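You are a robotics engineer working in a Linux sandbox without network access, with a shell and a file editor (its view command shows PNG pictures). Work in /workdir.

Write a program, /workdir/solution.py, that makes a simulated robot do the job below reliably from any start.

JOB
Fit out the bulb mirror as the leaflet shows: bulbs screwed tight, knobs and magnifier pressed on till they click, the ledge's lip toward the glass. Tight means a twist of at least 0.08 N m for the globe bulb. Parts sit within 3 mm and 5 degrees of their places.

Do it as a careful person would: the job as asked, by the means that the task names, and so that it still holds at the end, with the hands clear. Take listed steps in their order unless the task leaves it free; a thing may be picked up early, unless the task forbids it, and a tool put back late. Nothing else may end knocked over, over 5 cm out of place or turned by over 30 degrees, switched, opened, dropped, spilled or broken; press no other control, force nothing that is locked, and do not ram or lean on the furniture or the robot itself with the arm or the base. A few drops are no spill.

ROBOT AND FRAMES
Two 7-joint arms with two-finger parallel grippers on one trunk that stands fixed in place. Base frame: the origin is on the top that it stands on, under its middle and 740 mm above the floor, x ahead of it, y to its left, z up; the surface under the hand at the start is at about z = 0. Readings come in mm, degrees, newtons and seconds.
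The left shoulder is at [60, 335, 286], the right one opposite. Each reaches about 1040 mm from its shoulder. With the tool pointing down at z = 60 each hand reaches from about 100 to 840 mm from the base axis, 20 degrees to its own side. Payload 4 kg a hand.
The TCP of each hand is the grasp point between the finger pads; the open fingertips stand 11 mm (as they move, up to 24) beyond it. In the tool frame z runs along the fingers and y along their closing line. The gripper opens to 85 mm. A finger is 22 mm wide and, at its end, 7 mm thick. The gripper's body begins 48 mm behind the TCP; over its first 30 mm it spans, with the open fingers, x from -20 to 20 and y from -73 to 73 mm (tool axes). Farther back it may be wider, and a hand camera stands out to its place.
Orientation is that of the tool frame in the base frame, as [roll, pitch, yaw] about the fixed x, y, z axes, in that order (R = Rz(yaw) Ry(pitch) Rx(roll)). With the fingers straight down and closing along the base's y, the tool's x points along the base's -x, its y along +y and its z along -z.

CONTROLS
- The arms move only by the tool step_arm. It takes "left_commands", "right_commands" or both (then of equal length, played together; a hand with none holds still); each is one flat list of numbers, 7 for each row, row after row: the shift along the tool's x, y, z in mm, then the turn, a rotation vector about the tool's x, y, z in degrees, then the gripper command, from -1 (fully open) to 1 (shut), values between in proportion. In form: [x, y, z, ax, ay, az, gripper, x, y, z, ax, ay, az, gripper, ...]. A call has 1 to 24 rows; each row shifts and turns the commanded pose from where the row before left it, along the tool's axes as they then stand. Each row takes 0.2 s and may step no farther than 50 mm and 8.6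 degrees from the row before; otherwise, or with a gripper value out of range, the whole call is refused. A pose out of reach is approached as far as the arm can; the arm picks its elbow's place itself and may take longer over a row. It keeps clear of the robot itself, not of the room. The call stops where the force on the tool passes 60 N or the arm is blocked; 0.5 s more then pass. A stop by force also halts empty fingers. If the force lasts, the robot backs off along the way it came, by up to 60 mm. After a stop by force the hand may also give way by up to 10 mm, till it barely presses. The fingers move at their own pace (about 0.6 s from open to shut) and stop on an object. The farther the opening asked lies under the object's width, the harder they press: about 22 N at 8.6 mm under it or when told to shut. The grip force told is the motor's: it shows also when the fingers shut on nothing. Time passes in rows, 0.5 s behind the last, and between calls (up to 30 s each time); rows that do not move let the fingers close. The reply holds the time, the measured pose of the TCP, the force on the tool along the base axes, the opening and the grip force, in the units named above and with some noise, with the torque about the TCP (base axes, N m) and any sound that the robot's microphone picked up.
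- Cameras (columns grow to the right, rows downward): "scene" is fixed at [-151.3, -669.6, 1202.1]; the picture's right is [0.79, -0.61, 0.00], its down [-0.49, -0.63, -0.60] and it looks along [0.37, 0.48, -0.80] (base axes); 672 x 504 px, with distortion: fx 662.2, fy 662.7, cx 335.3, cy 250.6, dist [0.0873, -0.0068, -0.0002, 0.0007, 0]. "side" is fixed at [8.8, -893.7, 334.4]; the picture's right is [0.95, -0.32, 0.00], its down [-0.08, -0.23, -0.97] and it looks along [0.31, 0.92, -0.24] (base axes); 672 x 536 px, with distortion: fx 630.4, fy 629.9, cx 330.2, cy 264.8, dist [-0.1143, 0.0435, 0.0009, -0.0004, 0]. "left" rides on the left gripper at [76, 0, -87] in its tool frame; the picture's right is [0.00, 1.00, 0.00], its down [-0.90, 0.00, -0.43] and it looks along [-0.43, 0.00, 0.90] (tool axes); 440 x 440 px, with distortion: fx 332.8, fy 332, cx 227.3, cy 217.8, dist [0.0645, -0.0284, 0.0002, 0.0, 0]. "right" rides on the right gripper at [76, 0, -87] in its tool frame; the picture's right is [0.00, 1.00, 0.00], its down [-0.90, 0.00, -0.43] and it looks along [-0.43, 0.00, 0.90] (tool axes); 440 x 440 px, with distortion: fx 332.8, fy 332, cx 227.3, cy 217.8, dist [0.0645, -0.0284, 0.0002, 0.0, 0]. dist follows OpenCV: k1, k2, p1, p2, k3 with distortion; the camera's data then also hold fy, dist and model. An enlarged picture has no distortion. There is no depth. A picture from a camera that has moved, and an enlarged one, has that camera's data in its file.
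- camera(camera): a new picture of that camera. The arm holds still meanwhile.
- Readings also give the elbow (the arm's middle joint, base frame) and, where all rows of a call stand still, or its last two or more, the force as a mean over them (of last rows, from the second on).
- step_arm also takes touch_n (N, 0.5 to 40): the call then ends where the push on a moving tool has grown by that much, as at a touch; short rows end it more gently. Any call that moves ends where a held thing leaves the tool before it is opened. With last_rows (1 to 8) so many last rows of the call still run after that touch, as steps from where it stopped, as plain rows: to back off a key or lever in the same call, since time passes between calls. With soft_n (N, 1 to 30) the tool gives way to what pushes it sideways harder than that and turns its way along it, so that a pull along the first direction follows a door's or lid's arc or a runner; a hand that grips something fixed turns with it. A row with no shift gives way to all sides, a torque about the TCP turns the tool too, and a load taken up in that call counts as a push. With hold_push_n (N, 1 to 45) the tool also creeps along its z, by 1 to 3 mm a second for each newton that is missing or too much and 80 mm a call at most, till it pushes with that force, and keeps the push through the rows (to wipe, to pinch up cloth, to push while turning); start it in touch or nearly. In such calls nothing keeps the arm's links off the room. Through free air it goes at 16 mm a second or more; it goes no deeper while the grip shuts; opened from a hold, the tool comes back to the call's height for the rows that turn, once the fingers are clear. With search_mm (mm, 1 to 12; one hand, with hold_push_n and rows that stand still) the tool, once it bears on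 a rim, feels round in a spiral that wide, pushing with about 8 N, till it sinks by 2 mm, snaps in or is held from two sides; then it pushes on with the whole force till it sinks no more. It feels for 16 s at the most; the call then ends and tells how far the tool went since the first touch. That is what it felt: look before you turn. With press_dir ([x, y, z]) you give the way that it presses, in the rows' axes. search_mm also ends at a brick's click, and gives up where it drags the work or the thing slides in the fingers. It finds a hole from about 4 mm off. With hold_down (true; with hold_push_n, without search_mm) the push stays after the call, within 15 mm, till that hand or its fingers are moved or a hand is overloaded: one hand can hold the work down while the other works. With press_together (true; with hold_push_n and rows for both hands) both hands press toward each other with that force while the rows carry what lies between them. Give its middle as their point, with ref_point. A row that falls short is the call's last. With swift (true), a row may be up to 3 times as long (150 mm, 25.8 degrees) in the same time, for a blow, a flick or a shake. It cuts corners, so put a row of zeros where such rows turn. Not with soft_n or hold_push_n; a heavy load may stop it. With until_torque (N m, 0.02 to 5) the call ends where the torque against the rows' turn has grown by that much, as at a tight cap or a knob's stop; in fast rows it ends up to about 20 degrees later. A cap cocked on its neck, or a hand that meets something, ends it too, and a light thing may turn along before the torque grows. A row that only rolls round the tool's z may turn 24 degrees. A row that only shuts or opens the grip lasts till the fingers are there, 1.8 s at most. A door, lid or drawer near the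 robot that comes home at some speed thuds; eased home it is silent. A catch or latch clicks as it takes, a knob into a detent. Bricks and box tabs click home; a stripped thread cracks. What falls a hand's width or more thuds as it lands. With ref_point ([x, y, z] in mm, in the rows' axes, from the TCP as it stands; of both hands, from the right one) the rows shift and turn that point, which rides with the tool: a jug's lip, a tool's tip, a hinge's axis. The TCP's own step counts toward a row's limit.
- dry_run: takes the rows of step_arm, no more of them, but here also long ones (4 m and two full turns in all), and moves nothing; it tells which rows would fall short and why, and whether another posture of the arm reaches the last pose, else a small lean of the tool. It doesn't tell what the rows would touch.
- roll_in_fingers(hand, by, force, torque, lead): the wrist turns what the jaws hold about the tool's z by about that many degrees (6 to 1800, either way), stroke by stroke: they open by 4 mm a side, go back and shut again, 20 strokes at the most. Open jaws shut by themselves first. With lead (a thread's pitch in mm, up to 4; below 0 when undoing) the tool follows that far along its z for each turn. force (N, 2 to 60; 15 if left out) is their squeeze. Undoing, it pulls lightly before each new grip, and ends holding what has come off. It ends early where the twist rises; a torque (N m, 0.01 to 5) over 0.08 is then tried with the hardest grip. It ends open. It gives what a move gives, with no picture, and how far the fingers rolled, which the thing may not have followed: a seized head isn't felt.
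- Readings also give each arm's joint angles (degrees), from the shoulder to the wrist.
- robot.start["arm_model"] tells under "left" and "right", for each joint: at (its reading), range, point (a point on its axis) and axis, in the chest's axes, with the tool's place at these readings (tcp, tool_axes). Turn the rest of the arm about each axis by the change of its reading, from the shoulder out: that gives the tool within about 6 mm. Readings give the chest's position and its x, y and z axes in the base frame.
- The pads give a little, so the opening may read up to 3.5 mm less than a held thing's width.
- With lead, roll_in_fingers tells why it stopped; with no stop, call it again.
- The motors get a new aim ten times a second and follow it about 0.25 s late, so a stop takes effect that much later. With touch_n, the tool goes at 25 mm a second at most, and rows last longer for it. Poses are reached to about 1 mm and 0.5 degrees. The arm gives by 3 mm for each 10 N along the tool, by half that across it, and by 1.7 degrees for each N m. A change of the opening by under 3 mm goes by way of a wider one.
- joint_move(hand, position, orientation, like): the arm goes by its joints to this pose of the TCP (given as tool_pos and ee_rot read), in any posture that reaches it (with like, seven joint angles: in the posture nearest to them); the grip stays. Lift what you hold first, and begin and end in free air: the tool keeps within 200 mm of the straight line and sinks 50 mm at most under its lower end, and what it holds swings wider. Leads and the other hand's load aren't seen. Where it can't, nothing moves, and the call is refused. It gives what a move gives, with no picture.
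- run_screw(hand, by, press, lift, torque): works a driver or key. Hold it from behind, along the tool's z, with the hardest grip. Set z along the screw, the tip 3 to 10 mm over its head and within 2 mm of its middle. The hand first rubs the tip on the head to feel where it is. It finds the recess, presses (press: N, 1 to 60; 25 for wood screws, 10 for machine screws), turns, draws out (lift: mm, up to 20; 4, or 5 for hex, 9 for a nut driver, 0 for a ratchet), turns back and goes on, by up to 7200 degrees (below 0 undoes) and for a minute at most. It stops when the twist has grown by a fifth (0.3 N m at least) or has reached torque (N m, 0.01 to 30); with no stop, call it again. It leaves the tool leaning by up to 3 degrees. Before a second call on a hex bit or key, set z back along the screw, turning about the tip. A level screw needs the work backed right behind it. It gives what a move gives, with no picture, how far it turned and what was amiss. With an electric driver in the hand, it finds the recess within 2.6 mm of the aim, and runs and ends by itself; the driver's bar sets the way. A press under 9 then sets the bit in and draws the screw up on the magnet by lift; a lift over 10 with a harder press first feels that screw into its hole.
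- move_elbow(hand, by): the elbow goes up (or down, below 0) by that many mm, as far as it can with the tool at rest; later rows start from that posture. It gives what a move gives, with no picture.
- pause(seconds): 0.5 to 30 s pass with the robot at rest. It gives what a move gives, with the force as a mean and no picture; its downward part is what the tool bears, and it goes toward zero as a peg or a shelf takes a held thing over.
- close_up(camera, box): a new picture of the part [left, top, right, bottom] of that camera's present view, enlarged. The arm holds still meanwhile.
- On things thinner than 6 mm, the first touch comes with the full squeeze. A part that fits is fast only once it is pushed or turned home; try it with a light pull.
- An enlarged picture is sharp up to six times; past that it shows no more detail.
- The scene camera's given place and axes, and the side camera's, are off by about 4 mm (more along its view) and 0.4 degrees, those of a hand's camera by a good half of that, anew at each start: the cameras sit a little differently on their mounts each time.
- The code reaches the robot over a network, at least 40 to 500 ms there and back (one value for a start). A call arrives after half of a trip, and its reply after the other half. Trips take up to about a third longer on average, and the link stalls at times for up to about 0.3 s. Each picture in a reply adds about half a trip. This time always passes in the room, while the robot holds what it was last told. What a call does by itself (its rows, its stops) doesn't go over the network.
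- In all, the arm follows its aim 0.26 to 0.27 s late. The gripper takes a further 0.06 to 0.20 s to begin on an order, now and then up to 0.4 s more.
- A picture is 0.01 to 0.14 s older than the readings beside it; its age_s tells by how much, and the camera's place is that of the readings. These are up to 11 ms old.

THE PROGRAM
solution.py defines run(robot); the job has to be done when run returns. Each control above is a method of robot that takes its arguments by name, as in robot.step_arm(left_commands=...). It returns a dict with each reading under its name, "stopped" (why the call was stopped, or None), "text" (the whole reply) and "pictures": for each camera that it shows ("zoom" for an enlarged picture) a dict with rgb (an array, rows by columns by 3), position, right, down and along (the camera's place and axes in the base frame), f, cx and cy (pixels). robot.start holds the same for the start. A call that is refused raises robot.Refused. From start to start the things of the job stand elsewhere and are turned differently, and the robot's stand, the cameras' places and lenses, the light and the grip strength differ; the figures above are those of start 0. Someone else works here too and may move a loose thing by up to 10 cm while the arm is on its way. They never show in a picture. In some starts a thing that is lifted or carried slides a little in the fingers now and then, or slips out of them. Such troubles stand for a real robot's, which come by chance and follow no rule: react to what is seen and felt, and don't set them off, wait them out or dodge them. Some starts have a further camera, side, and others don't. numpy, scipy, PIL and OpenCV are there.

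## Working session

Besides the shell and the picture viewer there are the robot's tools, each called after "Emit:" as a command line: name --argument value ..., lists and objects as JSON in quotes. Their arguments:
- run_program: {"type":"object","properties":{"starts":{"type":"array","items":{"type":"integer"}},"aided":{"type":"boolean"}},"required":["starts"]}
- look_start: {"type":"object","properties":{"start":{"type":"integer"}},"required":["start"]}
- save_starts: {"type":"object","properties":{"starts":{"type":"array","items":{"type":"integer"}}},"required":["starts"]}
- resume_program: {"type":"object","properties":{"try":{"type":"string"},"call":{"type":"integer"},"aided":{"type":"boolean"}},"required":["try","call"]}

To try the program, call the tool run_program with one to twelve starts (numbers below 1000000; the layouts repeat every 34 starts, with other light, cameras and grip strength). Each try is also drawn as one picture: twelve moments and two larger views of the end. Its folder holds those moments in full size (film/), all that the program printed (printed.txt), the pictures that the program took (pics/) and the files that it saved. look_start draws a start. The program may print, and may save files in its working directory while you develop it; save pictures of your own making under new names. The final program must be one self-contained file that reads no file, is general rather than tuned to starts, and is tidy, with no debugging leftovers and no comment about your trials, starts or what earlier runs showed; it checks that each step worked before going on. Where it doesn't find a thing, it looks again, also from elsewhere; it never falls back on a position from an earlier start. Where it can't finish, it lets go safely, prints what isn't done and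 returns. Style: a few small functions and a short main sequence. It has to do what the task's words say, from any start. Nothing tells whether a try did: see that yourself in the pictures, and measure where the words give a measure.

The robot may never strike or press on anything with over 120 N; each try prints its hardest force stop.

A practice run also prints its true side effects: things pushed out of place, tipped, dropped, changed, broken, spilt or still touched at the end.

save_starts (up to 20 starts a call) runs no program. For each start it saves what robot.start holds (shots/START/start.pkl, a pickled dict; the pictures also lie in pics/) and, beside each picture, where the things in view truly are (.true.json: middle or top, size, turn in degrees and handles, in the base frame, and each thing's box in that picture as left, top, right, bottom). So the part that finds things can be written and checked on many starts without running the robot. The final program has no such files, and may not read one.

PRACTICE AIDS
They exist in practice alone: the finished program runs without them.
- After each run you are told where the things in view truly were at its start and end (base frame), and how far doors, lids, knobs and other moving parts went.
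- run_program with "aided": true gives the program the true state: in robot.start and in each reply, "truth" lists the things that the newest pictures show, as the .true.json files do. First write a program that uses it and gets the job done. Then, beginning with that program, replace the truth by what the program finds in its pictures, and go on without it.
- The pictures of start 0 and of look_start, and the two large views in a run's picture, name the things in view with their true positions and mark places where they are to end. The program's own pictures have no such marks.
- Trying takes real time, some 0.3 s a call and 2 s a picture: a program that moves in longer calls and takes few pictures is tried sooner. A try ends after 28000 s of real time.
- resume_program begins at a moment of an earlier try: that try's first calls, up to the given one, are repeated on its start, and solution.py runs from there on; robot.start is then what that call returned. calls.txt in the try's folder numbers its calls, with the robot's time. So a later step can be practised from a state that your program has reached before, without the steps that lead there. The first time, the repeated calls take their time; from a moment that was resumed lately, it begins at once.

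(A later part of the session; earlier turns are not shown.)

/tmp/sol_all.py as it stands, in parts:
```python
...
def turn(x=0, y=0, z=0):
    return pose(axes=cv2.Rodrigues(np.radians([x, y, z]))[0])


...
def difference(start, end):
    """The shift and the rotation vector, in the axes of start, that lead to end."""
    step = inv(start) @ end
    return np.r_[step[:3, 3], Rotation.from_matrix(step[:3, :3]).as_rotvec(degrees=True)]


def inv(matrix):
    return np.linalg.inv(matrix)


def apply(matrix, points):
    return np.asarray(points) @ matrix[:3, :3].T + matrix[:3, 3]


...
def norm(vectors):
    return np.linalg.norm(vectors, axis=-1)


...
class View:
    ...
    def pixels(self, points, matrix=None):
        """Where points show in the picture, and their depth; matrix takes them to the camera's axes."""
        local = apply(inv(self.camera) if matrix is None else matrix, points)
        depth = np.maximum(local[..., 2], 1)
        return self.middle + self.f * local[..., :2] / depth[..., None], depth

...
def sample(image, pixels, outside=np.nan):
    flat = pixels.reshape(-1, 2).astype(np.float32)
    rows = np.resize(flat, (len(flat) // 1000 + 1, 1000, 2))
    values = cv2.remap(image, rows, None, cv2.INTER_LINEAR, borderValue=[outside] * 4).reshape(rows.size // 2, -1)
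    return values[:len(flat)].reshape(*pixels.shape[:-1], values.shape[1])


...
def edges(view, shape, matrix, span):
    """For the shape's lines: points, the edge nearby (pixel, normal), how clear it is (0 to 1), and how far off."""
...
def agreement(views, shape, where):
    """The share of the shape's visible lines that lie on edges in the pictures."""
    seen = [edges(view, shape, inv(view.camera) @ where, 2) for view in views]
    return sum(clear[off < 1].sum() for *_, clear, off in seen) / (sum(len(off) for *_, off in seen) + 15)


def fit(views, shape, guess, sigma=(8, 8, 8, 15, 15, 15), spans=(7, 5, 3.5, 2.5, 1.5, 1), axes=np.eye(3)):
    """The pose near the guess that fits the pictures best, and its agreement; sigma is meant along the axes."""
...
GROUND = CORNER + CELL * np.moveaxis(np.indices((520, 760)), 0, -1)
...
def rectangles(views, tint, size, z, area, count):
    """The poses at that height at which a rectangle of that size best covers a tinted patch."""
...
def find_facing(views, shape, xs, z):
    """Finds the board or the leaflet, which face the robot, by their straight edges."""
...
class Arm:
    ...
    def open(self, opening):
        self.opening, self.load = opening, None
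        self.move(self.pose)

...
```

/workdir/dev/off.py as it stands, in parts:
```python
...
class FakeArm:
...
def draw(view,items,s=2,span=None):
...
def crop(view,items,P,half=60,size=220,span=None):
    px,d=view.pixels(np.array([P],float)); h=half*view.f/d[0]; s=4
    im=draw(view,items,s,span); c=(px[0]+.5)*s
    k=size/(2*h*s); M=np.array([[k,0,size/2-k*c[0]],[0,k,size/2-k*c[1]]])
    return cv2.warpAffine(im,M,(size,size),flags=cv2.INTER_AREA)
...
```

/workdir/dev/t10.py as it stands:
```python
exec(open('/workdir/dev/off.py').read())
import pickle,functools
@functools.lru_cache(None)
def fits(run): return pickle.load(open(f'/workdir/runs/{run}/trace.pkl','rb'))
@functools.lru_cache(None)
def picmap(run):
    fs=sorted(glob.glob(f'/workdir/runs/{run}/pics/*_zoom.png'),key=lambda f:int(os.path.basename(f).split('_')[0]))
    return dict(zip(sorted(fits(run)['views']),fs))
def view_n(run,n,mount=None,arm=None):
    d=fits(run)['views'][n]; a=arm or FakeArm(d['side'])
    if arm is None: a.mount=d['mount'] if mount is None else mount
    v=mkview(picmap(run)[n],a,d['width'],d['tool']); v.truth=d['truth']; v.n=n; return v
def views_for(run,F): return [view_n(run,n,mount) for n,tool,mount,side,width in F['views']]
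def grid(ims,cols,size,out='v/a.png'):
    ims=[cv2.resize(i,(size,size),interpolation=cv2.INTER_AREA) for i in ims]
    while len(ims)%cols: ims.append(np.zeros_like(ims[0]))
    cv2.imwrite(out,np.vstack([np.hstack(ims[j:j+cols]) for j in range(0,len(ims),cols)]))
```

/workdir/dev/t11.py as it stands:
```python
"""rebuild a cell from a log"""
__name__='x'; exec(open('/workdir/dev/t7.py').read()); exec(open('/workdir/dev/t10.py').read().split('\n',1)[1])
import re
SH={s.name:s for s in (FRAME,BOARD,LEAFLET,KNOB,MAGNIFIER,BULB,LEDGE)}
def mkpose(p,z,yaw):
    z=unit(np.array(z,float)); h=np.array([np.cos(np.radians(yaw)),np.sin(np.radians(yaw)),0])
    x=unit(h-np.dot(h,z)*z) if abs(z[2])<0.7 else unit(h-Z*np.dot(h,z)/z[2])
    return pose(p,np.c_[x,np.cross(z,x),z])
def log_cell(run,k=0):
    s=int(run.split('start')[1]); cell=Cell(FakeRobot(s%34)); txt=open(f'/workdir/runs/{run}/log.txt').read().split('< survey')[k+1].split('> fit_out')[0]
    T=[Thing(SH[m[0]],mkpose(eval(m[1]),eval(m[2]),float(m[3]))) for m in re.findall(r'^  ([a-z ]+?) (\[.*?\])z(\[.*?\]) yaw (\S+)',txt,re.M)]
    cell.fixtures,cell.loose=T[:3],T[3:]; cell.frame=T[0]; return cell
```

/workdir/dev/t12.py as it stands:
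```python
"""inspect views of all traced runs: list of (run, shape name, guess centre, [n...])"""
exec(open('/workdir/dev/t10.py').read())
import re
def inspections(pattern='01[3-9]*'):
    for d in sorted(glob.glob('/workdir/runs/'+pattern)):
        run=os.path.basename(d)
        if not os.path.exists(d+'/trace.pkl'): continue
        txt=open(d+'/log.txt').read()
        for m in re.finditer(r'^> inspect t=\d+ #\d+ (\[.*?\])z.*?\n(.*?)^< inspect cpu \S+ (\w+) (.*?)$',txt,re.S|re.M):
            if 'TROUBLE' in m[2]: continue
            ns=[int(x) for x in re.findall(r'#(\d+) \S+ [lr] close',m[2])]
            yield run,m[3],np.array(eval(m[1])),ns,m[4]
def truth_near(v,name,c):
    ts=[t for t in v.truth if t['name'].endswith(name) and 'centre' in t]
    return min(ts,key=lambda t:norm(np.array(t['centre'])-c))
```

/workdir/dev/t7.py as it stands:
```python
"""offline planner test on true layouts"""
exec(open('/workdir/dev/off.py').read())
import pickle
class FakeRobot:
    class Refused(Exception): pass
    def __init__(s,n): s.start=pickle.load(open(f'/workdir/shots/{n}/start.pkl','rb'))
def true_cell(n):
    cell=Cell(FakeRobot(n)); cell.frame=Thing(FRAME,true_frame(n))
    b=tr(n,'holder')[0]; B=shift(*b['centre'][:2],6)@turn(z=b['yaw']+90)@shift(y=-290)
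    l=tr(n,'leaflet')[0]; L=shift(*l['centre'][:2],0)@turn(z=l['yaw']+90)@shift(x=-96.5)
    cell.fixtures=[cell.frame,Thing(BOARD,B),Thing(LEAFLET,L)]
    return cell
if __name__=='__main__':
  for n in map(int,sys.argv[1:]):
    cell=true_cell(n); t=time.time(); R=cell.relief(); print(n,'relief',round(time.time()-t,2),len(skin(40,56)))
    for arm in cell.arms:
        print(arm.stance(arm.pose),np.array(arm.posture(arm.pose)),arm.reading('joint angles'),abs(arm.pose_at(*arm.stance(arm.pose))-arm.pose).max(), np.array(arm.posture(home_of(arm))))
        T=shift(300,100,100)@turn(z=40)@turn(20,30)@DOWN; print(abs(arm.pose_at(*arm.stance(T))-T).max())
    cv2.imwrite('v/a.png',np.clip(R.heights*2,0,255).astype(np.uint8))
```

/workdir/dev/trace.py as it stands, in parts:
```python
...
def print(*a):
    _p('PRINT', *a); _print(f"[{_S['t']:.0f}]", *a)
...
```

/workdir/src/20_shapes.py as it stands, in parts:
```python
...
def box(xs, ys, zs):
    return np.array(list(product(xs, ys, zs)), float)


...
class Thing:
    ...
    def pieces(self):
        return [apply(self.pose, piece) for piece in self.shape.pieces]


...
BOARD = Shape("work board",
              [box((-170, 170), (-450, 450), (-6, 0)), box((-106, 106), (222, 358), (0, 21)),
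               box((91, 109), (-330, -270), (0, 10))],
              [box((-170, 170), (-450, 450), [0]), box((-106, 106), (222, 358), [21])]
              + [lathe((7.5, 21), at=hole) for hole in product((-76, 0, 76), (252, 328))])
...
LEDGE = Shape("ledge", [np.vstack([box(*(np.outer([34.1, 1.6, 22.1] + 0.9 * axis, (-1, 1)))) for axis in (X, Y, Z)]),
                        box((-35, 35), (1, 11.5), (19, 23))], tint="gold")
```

```bash
cd /workdir; L=$(grep -n "^> set_down" runs/016_start71/log.txt | head -1 | cut -d: -f1); sed -n "$((L-4)),$((L+12))p" runs/016_start71/log.txt | cut -c1-250; cat > /tmp/a.py <<'E'
exec(open('/workdir/dev/t12.py').read())
ims=[]
for run,name,c,ns,s in inspections('016*'):
    if name!='ledge': continue
    print(run,ns,s)
    if run in ('016_start82','016_start71'): ims+=[view_n(run,n).tints['any'][...,::-1].astype(np.uint8) for n in ns]
grid(ims,4,330)
E
python3 /tmp/a.py
```

```text
    #90 212.2 r step_1  p=[210.1,-452.2,32.5] r=[179.8,19.3,-70.6] F=[-0.1,0.0,0.2] M=[0.02,0.01,0.0] w=62.2 J=[-53,34,-4,136,-10,28,-12] 
    #91 213.2 r step_1  p=[211.1,-453.1,31.4] r=[-179.8,19.5,-70.9] F=[0.3,0.1,-0.4] M=[0.0,0.02,0.04] w=62.4 J=[-54,34,-4,136,-10,28,-11] 
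    #92 215.2 r step_1  p=[211.1,-453.4,31.4] r=[179.9,19.8,-71.0] F=[0.5,-0.1,0.3] M=[0.0,0.01,-0.01] w=46.0 J=[-53,35,-4,136,-10,28,-12] 
    #93 217.4 r step_7  p=[211.7,-453.2,101.0] r=[179.9,19.9,-71.0] F=[-0.3,0.6,-0.7] M=[0.03,-0.01,0.01] w=46.0 J=[-54,22,-4,133,-8,44,-15] 
> set_down t=217 #93 
    #95 225.4 r step_24  p=[399.4,-284.8,178.8] r=[179.6,19.1,48.4] F=[-0.7,0.0,0.9] M=[0.03,0.0,0.02] w=0.2 J=[-7,29,-34,103,25,73,11] ['heard: thud','stopped in row 24 (right hand): the held thing left the tool; the commanded pose is now the measur
    #96 231.1 r step_24 {'touch_n': 3} p=[399.8,-287.0,107.5] r=[179.6,19.2,48.3] F=[0.3,-1.1,0.0] M=[0.02,0.01,0.01] w=0.2 J=[-4,36,-30,108,29,62,6] 
    #97 236.7 r step_24 {'touch_n': 3} p=[401.4,-284.2,35.1] r=[179.6,19.1,48.3] F=[0.2,0.4,0.1] M=[0.02,0.0,0.01] w=0.2 J=[-1,44,-26,110,35,52,0] 
    #98 238.1 r step_12 {'touch_n': 3} p=[399.3,-285.3,32.2] r=[179.6,19.1,48.8] F=[-0.6,0.1,0.0] M=[0.01,0.01,0.03] w=0.2 J=[-1,44,-26,111,35,52,0] ['stopped in row 3 (right hand): the force on the tool changed by as much as was asked; the commanded
    #99 239.6 r step_1  p=[398.5,-284.7,32.7] r=[179.6,19.1,48.8] F=[0.1,-0.9,1.2] M=[0.01,0.01,0.0] w=15.7 J=[-1,44,-26,111,35,52,0] 
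    #100 241.2 r step_4  p=[398.6,-284.3,79.5] r=[179.5,19.0,48.8] F=[0.5,0.7,0.1] M=[0.01,0.04,-0.03] w=15.8 J=[-2,39,-28,109,31,58,4] 
< fit_out TROUBLE no ledge is to be seen that a hand can take
PRINT Looking again, as no ledge is to be seen that a hand can take.
> clear_hands t=241 #100 
    #101 242.2 l step_1  p=[289.3,530.2,299.6] r=[-179.9,0.0,34.8] F=[0.1,0.0,-0.5] M=[0.04,0.02,0.01] w=85.3 J=[-35,1,6,108,0,72,6] 
    #102 244.4 r step_7  p=[397.4,-283.3,181.2] r=[179.6,19.0,48.7] F=[-0.3,0.4,0.7] M=[0.0,0.0,0.0] w=15.8 J=[-6,28,-32,103,24,72,12] 
    #104 249.6 r step_18  p=[291.0,-530.4,299.9] r=[-179.9,-0.3,-35.1] F=[0.3,0.7,-0.4] M=[0.02,0.03,0.0] w=15.8 J=[-47,1,-5,107,-0,72,6] 
016_start69 [98, 101] [272.6,-138.8,8.1]z[-0.09,-1.00,-0.02] T90.9 true [272.0, -139.0, 13.0] yaw -5.0 T90 err [0.6,0.1,-0.4]
016_start71 [80, 83] [208.3,-446.8,8.5]z[0.94,0.33,-0.00] T90.1 true [208.0, -448.0, 13.0] yaw 109.0 T90 err [0.3,1.2,-0.0]
016_start71 [181, 185] [473.0,-396.3,15.9]z[-0.88,0.46,-0.16] T99.2 true [472.0, -397.0, 19.0] yaw 62.0 T108 err [0.4,1.1,1.4]
016_start71 [269, 273] [471.2,-394.9,15.6]z[0.84,-0.43,-0.33] T109.1 true [472.0, -397.0, 19.0] yaw 62.0 T108 err [0.4,1.4,0.8]
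016_start74 [90, 93] [242.0,-196.1,8.2]z[-0.02,1.00,0.02] T89.1 true [243.0, -196.0, 13.0] yaw -179.0 T90 err [-1.0,-0.2,-0.3]
016_start76 [89, 92] [275.9,-394.6,8.1]z[0.85,-0.53,0.01] T89.3 true [276.0, -395.0, 13.0] yaw 58.0 T90 err [-0.1,0.4,-0.4]
016_start78 [90, 93] [343.3,-297.0,8.5]z[-0.96,0.27,0.01] T89.5 true [344.0, -296.0, 13.0] yaw -105.0 T90 err [-0.7,-1.0,0.0]
016_start81 [81, 84] [412.1,-211.2,8.5]z[-0.81,-0.59,-0.01] T90.7 true [413.0, -211.0, 13.0] yaw -54.0 T90 err [-0.9,-0.3,-0.0]
016_start82 [81, 84] [214.9,-348.8,9.2]z[0.82,-0.57,0.01] T89.5 true [215.0, -349.0, 13.0] yaw 55.0 T90 err [-0.1,0.3,0.7]
016_start82 [109, 112] [237.0,-235.7,9.5]z[-0.98,-0.18,-0.02] T91.0 true [237.0, -236.0, 13.0] yaw 100.0 T90 err [0.1,0.3,-8.0]
016_start82 [206, 209] [246.4,-270.8,10.3]z[0.97,0.23,0.02] T88.8 true [246.0, -271.0, 13.0] yaw 103.0 T90 err [0.3,0.2,1.8]
016_start88 [80, 83] [375.0,-463.2,8.3]z[0.96,-0.28,-0.01] T90.4 true [376.0, -463.0, 13.0] yaw 74.0 T90 err [-0.9,-0.2,-0.2]
016_start89 [81, 84] [211.1,-406.8,8.8]z[0.28,0.96,0.01] T89.3 true [211.0, -407.0, 13.0] yaw 164.0 T90 err [0.0,0.1,0.3]
016_start92 [89, 93] [558.8,-266.0,5.5]z[0.69,0.72,-0.08] T94.8 true [559.0, -268.0, 10.0] yaw -44.0 T86 err [-0.7,1.9,-8.9]
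016_start92 [195, 199] [594.5,-296.3,2.7]z[0.91,0.41,-0.02] T90.9 true [594.0, -297.0, 7.0] yaw 114.0 T90 err [0.6,0.7,0.2]
016_start94 [88, 91] [218.1,-238.1,9.7]z[-0.94,-0.34,-0.04] T92.3 true [218.0, -238.0, 13.0] yaw -70.0 T90 err [-0.1,-0.2,1.2]
016_start97 [82, 85] [186.8,-284.9,7.7]z[0.38,-0.93,0.03] T88.1 true [187.0, -286.0, 12.0] yaw 23.0 T87 err [-0.8,1.0,0.2]
016_start97 [111, 114] [284.7,-247.8,7.9]z[-0.92,0.38,-0.02] T90.9 true [285.0, -248.0, 13.0] yaw -112.0 T90 err [-0.4,0.2,-0.6]
```

View /workdir/v/a.png

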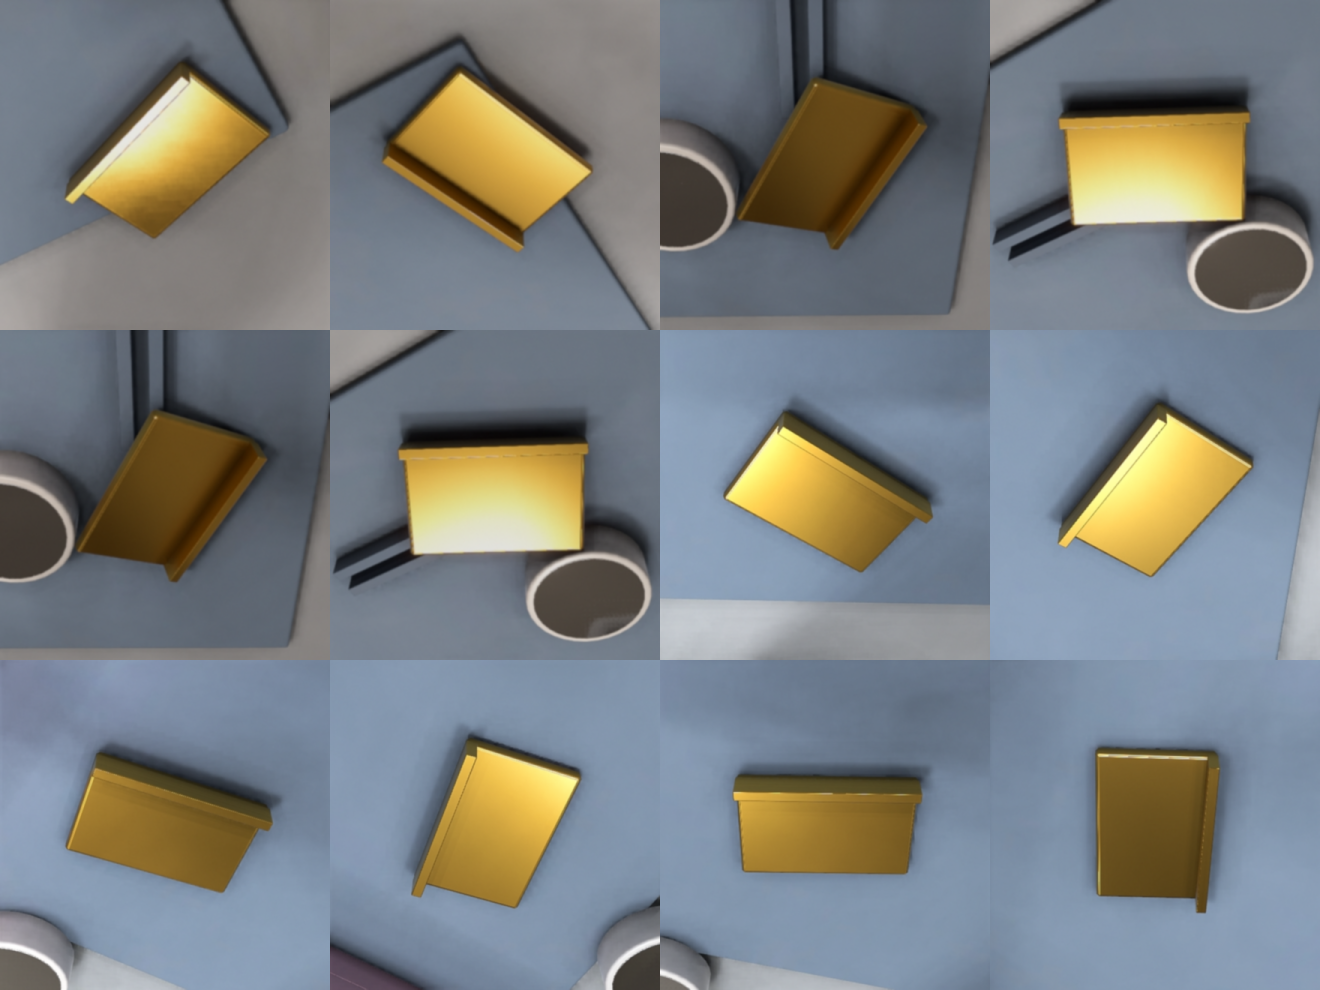

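```bash
cd /workdir; cat > /tmp/a.py <<'E'
exec(open('/workdir/dev/t12.py').read())
ims=[]
for run,name,c,ns,s in inspections('01[46]*'):
    if name!='ledge': continue
    V=[view_n(run,n) for n in ns]; t=truth_near(V[0],name,c); area=norm(GROUND-c[:2])<60
    res=[]
    for floor in (5,40):
      for spot in rectangles(V,'gold',(70,46),floor+4,area,2):
        for att in (turn(x=90),turn(x=-102)):
            for yaw in (0,180):
                w,ag=fit(V,LEDGE,spot@turn(z=yaw)@att,sigma=(5,5,5,8,8,8))
                if ag>.4 and not any(norm(difference(w,o))<3 for _,o in res): res.append((ag,w))
    res.sort(key=lambda p:-p[0])
    def low(w): return np.vstack(Thing(LEDGE,w).pieces())[:,2].min()
    print(run,ns,t['centre'],t['tilt'],' | '.join(f"{ag:.2f} {'up' if w[2,1]>0 else 'DN'} z{w[:3,2].round(1)} low{low(w):.0f}" for ag,w in res[:3]))
    if (run,ns[0]) in (('016_start82',109),('016_start92',89),('016_start71',181)): ims+=[crop(v,[(LEDGE,w)],w[:3,3],48,330,2) for ag,w in res[:2] for v in V]
grid(ims,4,330)
E
python3 /tmp/a.py
```

```text
014_start0 [82, 86] [402.0, -296.0, 9.0] 78 0.88 DN z[-0.9  0.3  0.2] low6 | 0.81 DN z[ 0.9 -0.3 -0.2] low-3 | 0.80 up z[ 0.9 -0.3 -0.2] low7
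014_start0 [175, 179] [402.0, -296.0, 9.0] 78 0.87 DN z[-0.9  0.3  0.2] low6 | 0.80 up z[ 0.9 -0.3 -0.2] low8 | 0.71 DN z[ 0.9 -0.3 -0.2] low-2
014_start11 [83, 86] [336.0, -337.0, 13.0] 90 0.84 up z[ 1.  -0.1  0. ] low6 | 0.76 DN z[-1.   0.1 -0. ] low-4 | 0.60 up z[-0.9  0.1 -0.3] low-3
014_start27 [82, 85] [209.0, -190.0, 13.0] 90 0.86 up z[-1.  -0.1 -0. ] low5 | 0.69 DN z[-0.9 -0.1  0.3] low5 | 0.66 up z[ 0.9  0.1 -0.3] low3
014_start29 [89, 92] [187.0, -286.0, 12.0] 87 0.87 up z[ 0.4 -0.9  0. ] low-0 | 0.71 DN z[ 0.4 -0.9  0. ] low-8 | 0.53 DN z[-0.3  0.9 -0.3] low-8
014_start29 [174, 177] [187.0, -286.0, 12.0] 87 0.86 up z[ 0.4 -0.9  0. ] low0 | 0.72 DN z[ 0.4 -0.9  0. ] low-8 | 0.58 up z[-0.4  0.9 -0.1] low-0
014_start29 [259, 262] [187.0, -286.0, 12.0] 87 0.87 up z[ 0.4 -0.9  0. ] low0 | 0.72 DN z[ 0.4 -0.9  0. ] low-7 | 0.56 up z[-0.4  0.9 -0.1] low-0
014_start29 [344, 347] [187.0, -286.0, 12.0] 87 0.87 up z[ 0.4 -0.9  0. ] low0 | 0.72 DN z[ 0.4 -0.9  0. ] low-8 | 0.58 up z[-0.4  0.9 -0.1] low0
014_start29 [463, 466] [187.0, -286.0, 12.0] 87 0.86 up z[ 0.4 -0.9  0. ] low-0 | 0.72 DN z[ 0.4 -0.9  0. ] low-8 | 0.55 up z[-0.4  0.9 -0.1] low-0
014_start3 [80, 83] [208.0, -448.0, 13.0] 90 0.87 up z[ 0.9  0.3 -0. ] low5 | 0.68 DN z[-0.9 -0.3 -0.1] low-0 | 0.65 DN z[0.9 0.3 0. ] low-2
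014_start3 [163, 166] [208.0, -448.0, 13.0] 90 0.87 up z[ 0.9  0.3 -0. ] low5 | 0.67 DN z[-0.9 -0.3 -0.1] low-0 | 0.65 DN z[0.9 0.3 0. ] low-2
014_start3 [247, 250] [208.0, -448.0, 13.0] 90 0.87 up z[ 0.9  0.3 -0. ] low5 | 0.69 DN z[-0.9 -0.3 -0.1] low-1 | 0.66 DN z[0.9 0.3 0. ] low-2
014_start3 [332, 335] [208.0, -448.0, 13.0] 90 0.87 up z[ 0.9  0.3 -0. ] low5 | 0.68 DN z[-0.9 -0.3 -0.1] low-1 | 0.65 DN z[0.9 0.3 0. ] low-2
014_start3 [416, 419] [208.0, -448.0, 13.0] 90 0.86 up z[ 0.9  0.3 -0. ] low6 | 0.62 DN z[-0.9 -0.3 -0.1] low-0 | 0.62 DN z[0.9 0.3 0. ] low-1
014_start31 [166, 169] [450.0, -493.0, 13.0] 90 0.84 up z[-0.9  0.4  0. ] low5 | 0.71 DN z[-0.9  0.4  0. ] low-3 | 0.60 DN z[ 0.9 -0.4 -0.1] low-4
014_start5 [90, 94] [140.0, -211.0, 12.0] 98 0.88 up z[-0.8  0.5 -0.1] low-0 | 0.63 DN z[-0.9  0.5  0. ] low-4 | 0.56 DN z[ 0.9 -0.5 -0. ] low1
014_start8 [228, 231] [276.0, -395.0, 13.0] 90 0.82 up z[ 0.8 -0.5  0. ] low5 | 0.81 DN z[-0.8  0.5 -0. ] low-4 | 0.53 DN z[ 0.9 -0.5 -0. ] low-4
014_start8 [317, 320] [255.0, -470.0, 13.0] 90 0.84 up z[ 0.8 -0.6  0. ] low6 | 0.81 DN z[-0.8  0.6 -0. ] low-3 | 0.68 DN z[ 0.8 -0.6 -0. ] low-4
016_start69 [98, 101] [272.0, -139.0, 13.0] 90 0.75 up z[-0.1 -1.  -0. ] low5 | 0.41 up z[ 0.1  1.  -0.1] low6 | 0.41 DN z[-0.1 -1.  -0. ] low-4
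016_start71 [80, 83] [208.0, -448.0, 13.0] 90 0.83 up z[ 0.9  0.3 -0. ] low6 | 0.64 up z[-0.9 -0.3 -0.1] low5 | 0.63 DN z[0.9 0.3 0. ] low-1
016_start71 [181, 185] [472.0, -397.0, 19.0] 108 0.66 up z[-0.9  0.5 -0.2] low10 | 0.60 up z[ 0.9 -0.4 -0.2] low7 | 0.52 DN z[-0.9  0.4 -0.2] low-3
016_start71 [269, 273] [472.0, -397.0, 19.0] 108 0.72 up z[ 0.8 -0.4 -0.3] low5 | 0.64 up z[-0.9  0.5 -0.2] low10 | 0.54 DN z[-0.9  0.4 -0.3] low-3
016_start74 [90, 93] [243.0, -196.0, 13.0] 90 0.85 up z[-0.  1.  0.] low5 | 0.78 DN z[ 0. -1. -0.] low-4 | 0.52 DN z[-0.  1.  0.] low-4
016_start76 [89, 92] [276.0, -395.0, 13.0] 90 0.87 up z[ 0.8 -0.5  0. ] low5 | 0.83 DN z[-0.8  0.5 -0. ] low-4 | 0.52 up z[-0.8  0.5  0. ] low5
016_start78 [90, 93] [344.0, -296.0, 13.0] 90 0.84 up z[-1.   0.3  0. ] low6 | 0.67 up z[ 1.  -0.3 -0.1] low5 | 0.56 DN z[ 1.  -0.3 -0.1] low-4
016_start81 [81, 84] [413.0, -211.0, 13.0] 90 0.85 up z[-0.8 -0.6 -0. ] low5 | 0.67 DN z[-0.8 -0.6  0.3] low6 | 0.65 DN z[ 0.8  0.6 -0.3] low-2
016_start82 [81, 84] [215.0, -349.0, 13.0] 90 0.89 up z[ 0.8 -0.6  0. ] low6 | 0.81 DN z[-0.8  0.6 -0. ] low-3 | 0.56 DN z[ 0.8 -0.6  0. ] low-2
016_start82 [109, 112] [237.0, -236.0, 13.0] 90 0.82 DN z[-1.  -0.2 -0. ] low-3 | 0.79 up z[1.  0.2 0. ] low7 | 0.56 DN z[ 1.   0.2 -0. ] low-3
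016_start82 [206, 209] [246.0, -271.0, 13.0] 90 0.89 up z[1.  0.2 0. ] low7 | 0.86 DN z[-1.  -0.2 -0. ] low-2 | 0.70 DN z[ 1.   0.2 -0. ] low-2
016_start88 [80, 83] [376.0, -463.0, 13.0] 90 0.86 up z[ 1.  -0.3 -0. ] low5 | 0.80 DN z[-1.   0.3 -0. ] low-3 | 0.67 DN z[ 1.  -0.3 -0. ] low-4
016_start89 [81, 84] [211.0, -407.0, 13.0] 90 0.86 up z[0.3 1.  0. ] low6 | 0.74 DN z[-0.3 -1.  -0. ] low-3 | 0.60 DN z[ 0.3  1.  -0.1] low-7
016_start92 [89, 93] [559.0, -268.0, 10.0] 86 0.77 DN z[ 0.7  0.7 -0.1] low-10 | 0.71 up z[-0.7 -0.7  0.1] low-1 | 0.50 up z[ 0.7  0.7 -0. ] low-1
016_start92 [195, 199] [594.0, -297.0, 7.0] 90 0.85 up z[ 0.9  0.4 -0. ] low-1 | 0.64 DN z[-0.9 -0.4 -0.3] low-9 | 0.62 up z[-0.9 -0.4 -0.2] low-1
016_start94 [88, 91] [218.0, -238.0, 13.0] 90 0.88 up z[-0.9 -0.3 -0. ] low6 | 0.74 DN z[-0.9 -0.3 -0.1] low-4 | 0.61 up z[ 0.9  0.3 -0.1] low3
016_start97 [82, 85] [187.0, -286.0, 12.0] 87 0.86 up z[ 0.4 -0.9  0. ] low0 | 0.72 DN z[ 0.4 -0.9  0. ] low-8 | 0.54 DN z[-0.3  0.9 -0.3] low-8
016_start97 [111, 114] [285.0, -248.0, 13.0] 90 0.85 up z[-0.9  0.4 -0. ] low5 | 0.65 DN z[ 0.9 -0.4 -0.1] low-1 | 0.63 DN z[-0.9  0.4  0.1] low-1
```

View /workdir/v/a.png

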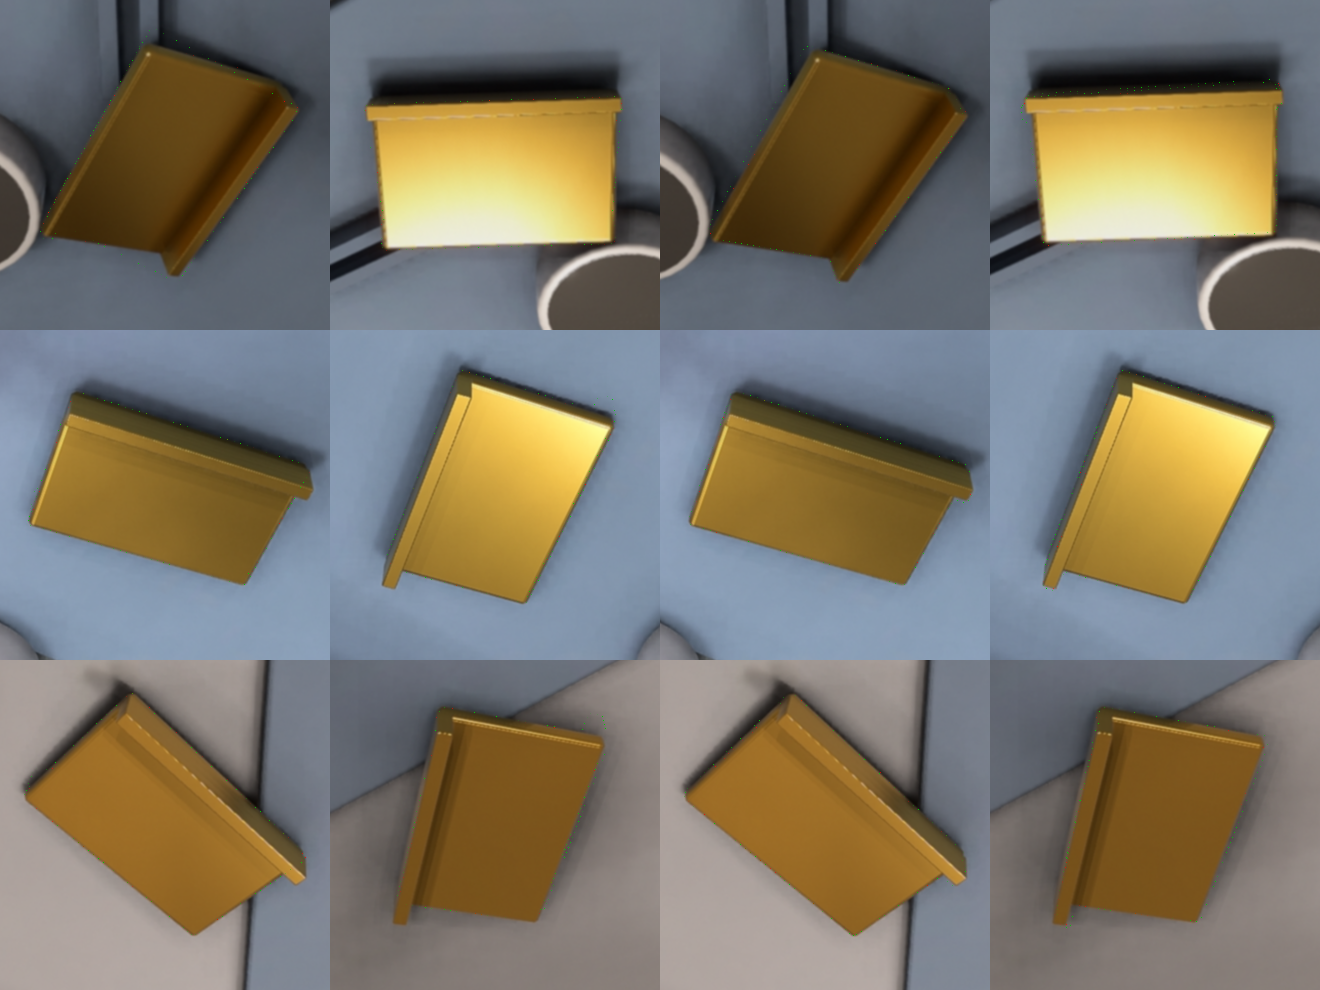

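```bash
cd /workdir; cat > /tmp/a.py <<'E'
exec(open('/workdir/dev/t12.py').read())
def ag2(V,w,tol):
    seen=[edges(v,LEDGE,inv(v.camera)@w,2) for v in V]
    return sum(c[o<tol].sum() for *_,c,o in seen)/(sum(len(o) for *_,o in seen)+15)
def tips(V,w):
    P=apply(w,box((-33,33),[9.5],[21])); return [int(x) for v in V for x in sample(v.tints['gold'],v.pixels(P)[0])[:,0]]
last=None
for run,name,c,ns,s in inspections('01[46]*'):
    if name!='ledge': continue
    V=[view_n(run,n) for n in ns]; t=truth_near(V[0],name,c); area=norm(GROUND-c[:2])<60
    if (run,t['centre'])==last and run!='016_start71': continue
    last=run,t['centre']; res=[]
    for floor in (5,40):
      for spot in rectangles(V,'gold',(70,46),floor+4,area,2):
        for att in (turn(x=90),turn(x=-102)):
            for yaw in (0,180):
                w,ag=fit(V,LEDGE,spot@turn(z=yaw)@att,sigma=(5,5,5,8,8,8))
                if ag>.3: w,ag=fit(V,LEDGE,w,sigma=(3,3,3,8,8,8),spans=(4,3,2,1.5,1))
                if ag>.4 and not any(norm(difference(w,o))<3 for _,o in res): res.append((ag,w))
    res.sort(key=lambda p:-p[0])
    print(run[2:],t['tilt'],' | '.join(f"{ag:.2f} {ag2(V,w,2):.2f} {'up' if w[2,1]>0 else 'DN'} {tips(V,w)}".replace(', ',',') for ag,w in res[:3]))
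E
python3 /tmp/a.py
```

```text
4_start0 78 0.88 0.88 DN [45,68,64,45] | 0.81 0.82 up [68,-16,-18,65] | 0.80 0.82 DN [69,-16,-16,63]
4_start11 90 0.84 0.85 up [64,62,2,66] | 0.76 0.79 DN [63,-26,14,64] | 0.60 0.67 up [49,62,67,7]
4_start27 90 0.86 0.86 up [66,63,65,24] | 0.69 0.73 DN [66,71,52,68] | 0.66 0.71 up [-21,61,29,-22]
4_start29 87 0.87 0.88 up [63,61,65,60] | 0.71 0.73 DN [-21,64,64,65] | 0.53 0.65 DN [64,-21,43,27]
4_start3 90 0.87 0.87 up [0,56,64,54] | 0.67 0.74 DN [-21,66,-23,52] | 0.65 0.67 DN [-20,-18,65,-12]
4_start31 90 0.85 0.85 up [64,63,64,9] | 0.69 0.82 DN [63,-14,36,67] | 0.60 0.68 DN [-15,63,-9,-5]
4_start5 98 0.88 0.88 up [65,65,74,77] | 0.63 0.81 DN [64,2,68,68] | 0.63 0.64 DN [61,66,51,66]
4_start8 90 0.82 0.85 up [70,2,37,64] | 0.81 0.82 DN [70,30,-13,67] | 0.50 0.52 up [-13,-12,-14,-14]
4_start8 90 0.84 0.84 up [71,0,67,67] | 0.81 0.82 DN [71,12,-11,67] | 0.68 0.69 DN [-10,-10,67,-8]
6_start69 90 0.75 0.75 up [69,28,47,57] | 0.41 0.50 up [0,-11,-2,-1] | 0.41 0.44 DN [-14,-14,72,73]
6_start71 90 0.83 0.84 up [10,49,60,53] | 0.65 0.65 up [1,3,3,58] | 0.63 0.64 DN [-14,-13,66,-9]
6_start71 108 0.75 0.77 up [59,60,67,67] | 0.65 0.73 up [41,60,15,58] | 0.52 0.62 DN [63,-21,67,51]
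6_start71 108 0.71 0.75 up [59,65,63,67] | 0.64 0.71 up [38,60,13,47] | 0.54 0.61 DN [63,-19,62,48]
6_start74 90 0.85 0.85 up [66,66,65,66] | 0.78 0.78 DN [-17,64,65,10] | 0.54 0.56 DN [-7,-14,-18,-9]
6_start76 90 0.87 0.87 up [70,2,44,68] | 0.83 0.83 DN [70,34,-14,68] | 0.52 0.53 up [-13,-13,-15,-12]
6_start78 90 0.84 0.86 up [65,66,61,14] | 0.67 0.80 up [-20,65,0,-20] | 0.55 0.78 DN [64,-17,60,69]
6_start81 90 0.85 0.85 up [67,65,65,61] | 0.66 0.70 DN [65,50,40,63] | 0.66 0.69 DN [24,66,36,-4]
6_start82 90 0.89 0.89 up [65,55,39,63] | 0.81 0.81 DN [65,-12,-27,64] | 0.56 0.57 DN [-30,-27,-25,-29]
6_start82 90 0.82 0.84 DN [63,61,-31,67] | 0.80 0.88 up [63,66,67,65] | 0.57 0.58 DN [-28,-25,-5,-30]
6_start82 90 0.89 0.90 up [64,68,61,63] | 0.85 0.87 DN [64,67,61,-31] | 0.70 0.72 DN [-32,-28,-31,61]
6_start88 90 0.86 0.86 up [64,63,16,63] | 0.80 0.80 DN [64,-28,5,66] | 0.67 0.69 DN [-28,64,-21,7]
6_start89 90 0.86 0.86 up [-2,68,64,64] | 0.74 0.76 DN [-18,64,67,64] | 0.60 0.65 DN [66,-16,10,-21]
6_start92 86 0.78 0.79 DN [66,17,2,66] | 0.71 0.85 up [67,68,66,65] | 0.50 0.62 DN [4,-15,41,-15]
6_start92 90 0.83 0.85 up [65,67,66,67] | 0.64 0.68 DN [4,38,66,3] | 0.59 0.66 DN [78,8,3,68]
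6_start94 90 0.88 0.88 up [47,73,66,65] | 0.73 0.73 DN [65,68,66,3] | 0.60 0.66 up [52,70,-17,67]
6_start97 87 0.86 0.88 up [65,62,66,56] | 0.72 0.73 DN [-10,66,66,67] | 0.58 0.65 up [-13,5,68,8]
6_start97 90 0.85 0.85 up [68,64,67,65] | 0.64 0.74 DN [-9,64,-10,66] | 0.63 0.65 DN [69,10,-11,-11]
```

```bash
cd /workdir; grep -h "< insert" runs/016_*/log.txt | cut -c18-60 | awk '{print $1}' | sort | uniq -c; for r in runs/016_*; do echo "== $r: $(grep '< plan' $r/log.txt | sed "s/< plan cpu [0-9.]* \['//; s/',.*//; s/ lean/\//; s/ rel/\//" | tr '\n' ';')"; done; grep -h "fit\[" runs/016_*/log.txt | sed 's/ d=\[[^]]*\]//' | awk '{k=$1" "$3; v=substr($2,4); if(!(k in m)||v<m[k])m[k]=v; s[k]+=v; n[k]++} END{for(k in m) print k,n[k],"min",m[k],"mean",s[k]/n[k]}' | sort; grep -h "dry . NO" runs/016_*/log.txt | sed 's/#[0-9]* //; s/[0-9]\+/N/g' | cut -c1-110 | sort | uniq -c | sort -rn | head -5; grep -c "^    #.* !\|   ! " runs/016_*/log.txt | tr '\n' ' '
```

```text
      1 in=False
     57 in=True
== runs/016_start69: r 8.2 w70/1/90 hand;l 5.3 w28/21/20 direct;l 1.0 w28/1/0 direct;r 0.1 w54/1/0 direct;l 0.4 w40/0/0 direct;
== runs/016_start71: r 9.4 w46/20/90 move;< plan cpu 0.3 [];r 4.7 w70/9/100 hand;r 1.3 w28/10/10 direct;r 2.7 w28/12/10 direct;r 0.2 w54/1/0 direct;l 0.5 w40/1/0 direct;
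== runs/016_start74: l 5.4 w70/1/90 hand;l 8.4 w28/26/40 direct;r 2.9 w28/5/10 direct;r 0.0 w54/0/0 direct;l 0.1 w40/1/0 direct;
== runs/016_start76: r 4.4 w70/9/80 hand;r 0.5 w28/1/0 direct;l 2.4 w28/9/10 direct;r 0.6 w54/1/0 direct;l 0.5 w40/1/0 direct;
== runs/016_start78: r 4.7 w70/1/90 hand;r 1.8 w28/11/10 direct;l 1.7 w28/0/0 direct;l 1.0 w54/1/0 direct;l 0.2 w40/1/0 direct;
== runs/016_start81: r 4.7 w70/1/90 hand;r 1.5 w28/0/0 direct;l 2.0 w28/1/0 direct;r 0.5 w54/1/10 direct;l 0.1 w40/1/0 direct;
== runs/016_start82: l 9.3 w46/10/90 move;l 4.1 w70/1/90 hand;l 4.1 w70/1/90 hand;r 0.7 w28/0/0 direct;r 1.1 w28/1/0 direct;l 1.8 w54/3/10 direct;l 0.2 w40/1/0 direct;
== runs/016_start88: r 5.5 w70/10/80 hand;l 4.6 w28/9/10 direct;
== runs/016_start89: r 12.1 w70/41/130 hand;l 1.6 w28/4/10 direct;r 0.9 w28/0/0 direct;l 2.4 w54/10/10 direct;l 0.1 w40/1/0 direct;
== runs/016_start92: r 4.6 w70/6/90 hand;r 6.5 w70/9/100 hand;r 0.8 w28/1/0 direct;l 3.5 w28/2/20 direct;r 0.7 w54/1/0 direct;r 0.1 w54/1/0 direct;l 0.1 w40/1/0 direct;
== runs/016_start94: l 4.4 w70/2/90 hand;r 0.6 w28/0/0 direct;r 3.2 w28/20/20 direct;r 0.4 w54/1/0 direct;l 0.4 w40/1/0 direct;
== runs/016_start97: l 9.0 w46/3/90 move;l 5.6 w70/1/90 hand;r 1.4 w28/10/10 direct;r 0.8 w28/1/0 direct;r 0.4 w54/4/0 direct;l 1.4 w40/11/10 direct;
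fit[check] knob 22 min 0.78 mean 0.803636
fit[check] ledge 12 min 0.61 mean 0.735
fit[check] magnifier 11 min 0.84 mean 0.884545
fit[pick_up] bulb 11 min 0.79 mean 0.813636
fit[pick_up] knob 23 min 0.64 mean 0.69
fit[pick_up] ledge 17 min 0.52 mean 0.787059
fit[pick_up] magnifier 12 min 0.82 mean 0.8675
fit[refit_frame] frame 103 min 0.66 mean 0.853107
fit[refit_load] bulb 11 min 0.55 mean 0.670909
fit[refit_load] knob 23 min 0.41 mean 0.62
fit[refit_load] ledge 25 min 0.53 mean 0.6972
fit[refit_load] magnifier 11 min 0.70 mean 0.779091
runs/016_start69/log.txt:0 runs/016_start71/log.txt:0 runs/016_start74/log.txt:0 runs/016_start76/log.txt:0 runs/016_start78/log.txt:0 runs/016_start81/log.txt:0 runs/016_start82/log.txt:0 runs/016_start88/log.txt:0 runs/016_start89/log.txt:0 runs/016_start92/log.txt:0 runs/016_start94/log.txt:0 runs/016_start97/log.txt:0 
```

```bash
cd /workdir; cat > dev/surv.py <<'E'
"""how well did each survey list the parts? compares with the truth at the end (loose parts)"""
import re,sys,glob,collections
for f in sorted(glob.glob('/workdir/runs/'+sys.argv[1]+'/log.txt')):
    txt=open(f).read(); out=[]; done=collections.Counter()
    for m in re.finditer(r'< survey cpu.*?\n((?:  .*\n)+)|< insert cpu \S+ in=True|^> fit_out t=\d+ #\d+ (.*)',txt,re.M):
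        if m[2]: cur=m[2].split()[-1] if not m[2].startswith('bulb') else 'bulb'
        elif m[1]:
            c=collections.Counter(l.split()[0] for l in m[1].splitlines())+done
            out.append(f"{c['ledge']}{c['knob']}{c['magnifier']}{c['bulb']}")
        else: done[cur]+=1
    print(f.split('/')[-2],' '.join(o if o!='1216' else '.' for o in out), re.findall(r'< survey TROUBLE (.*)',txt))
E
python3 dev/surv.py '016*'; grep -h "  work board" runs/016_start{69,92,81}/log.txt | cut -c1-70 | awk 'NR%5==1'
```

```text
016_start69 . . . . . . . . . . . . . . []
016_start71 . . . . . . . . . . . . . . []
016_start74 . . . . . . . . . . . . . . []
016_start76 . . . . . . . . . . . . . . []
016_start78 1215 1215 1215 1215 1215 1215 1215 1215 . 1215 1215 . . 1215 []
016_start81 . . . . . . . . . . . . . . []
016_start82 . . . . . . . . . . . . . . []
016_start88 . . . . . . . . . . . . . . []
016_start89 . . . 1215 . . . . . . . . . . []
016_start92 . . . . . . . . . . . . . . []
016_start94 . . . . . . . . . . . . . . []
016_start97 1215 1215 . . . . 1215 1215 . . . . . . []
  work board [318.3,55.0,6.0]z[0.00,-0.00,1.00] yaw 0.9
  work board [320.1,54.5,6.0]z[0.00,0.00,1.00] yaw 1.3
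  work board [320.4,54.8,6.0]z[0.00,-0.00,1.00] yaw 1.3
  work board [358.1,33.0,6.0]z[0.00,-0.00,1.00] yaw -0.6
  work board [358.9,32.0,6.0]z[0.00,0.00,1.00] yaw -0.5
  work board [358.7,32.6,6.0]z[0.00,-0.00,1.00] yaw -0.4
  work board [359.6,5.2,6.0]z[0.00,0.00,1.00] yaw -0.4
  work board [360.1,5.0,6.0]z[0.00,-0.00,1.00] yaw -0.4
  work board [368.1,6.6,6.0]z[0.00,-0.00,1.00] yaw 1.1
```

```bash
cd /workdir; cat > dev/t14.py <<'E'
exec(open('/workdir/dev/t11.py').read())
def survey_views(run,k=0):
    txt=open(f'/workdir/runs/{run}/log.txt').read().split('> survey')[k+1]; body,res=txt.split('< survey',1)
    arms={s:FakeArm(s) for s in('left','right')}
    V=[view_n(run,int(n),arm=arms[fits(run)['views'][int(n)]['side']]) for n in re.findall(r'#(\d+) \S+ [lr] close',body)]
    for s,m in re.findall(r'mount (\w+) (\[.*?\])',res)[:2]: arms[s].mount=np.array(eval(m))
    return V
E
cat > /tmp/a.py <<'E'
exec(open('/workdir/dev/t14.py').read())
V=survey_views('016_start69'); B=find_facing(V,BOARD,(220,480),6); T=true_cell(1).fixtures[1].pose
print(difference(T,B.pose),agreement(V,BOARD,B.pose),agreement(V,BOARD,T))
w,ag=fit(V,BOARD,T,sigma=(15,15,.02,.005,.005,4),spans=(3,2,1.5)); print(difference(T,w),ag)
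w,ag=fit(V,BOARD,B.pose,sigma=(15,15,.02,.005,.005,4),spans=(14,10,7,5,3,2,1.5)); print(difference(T,w),ag)
grid([draw(V[i],[(BOARD,B.pose)],2) for i in (0,1,3,6,7,9)],3,440)
E
python3 /tmp/a.py
```

```text
[ 5.33 -0.1   0.    0.    0.    0.91] 0.751275 0.895695
[ 0.56  0.17 -0.    0.    0.   -0.04] 0.9002343
[ 0.55  0.16  0.    0.    0.   -0.04] 0.9006521
```

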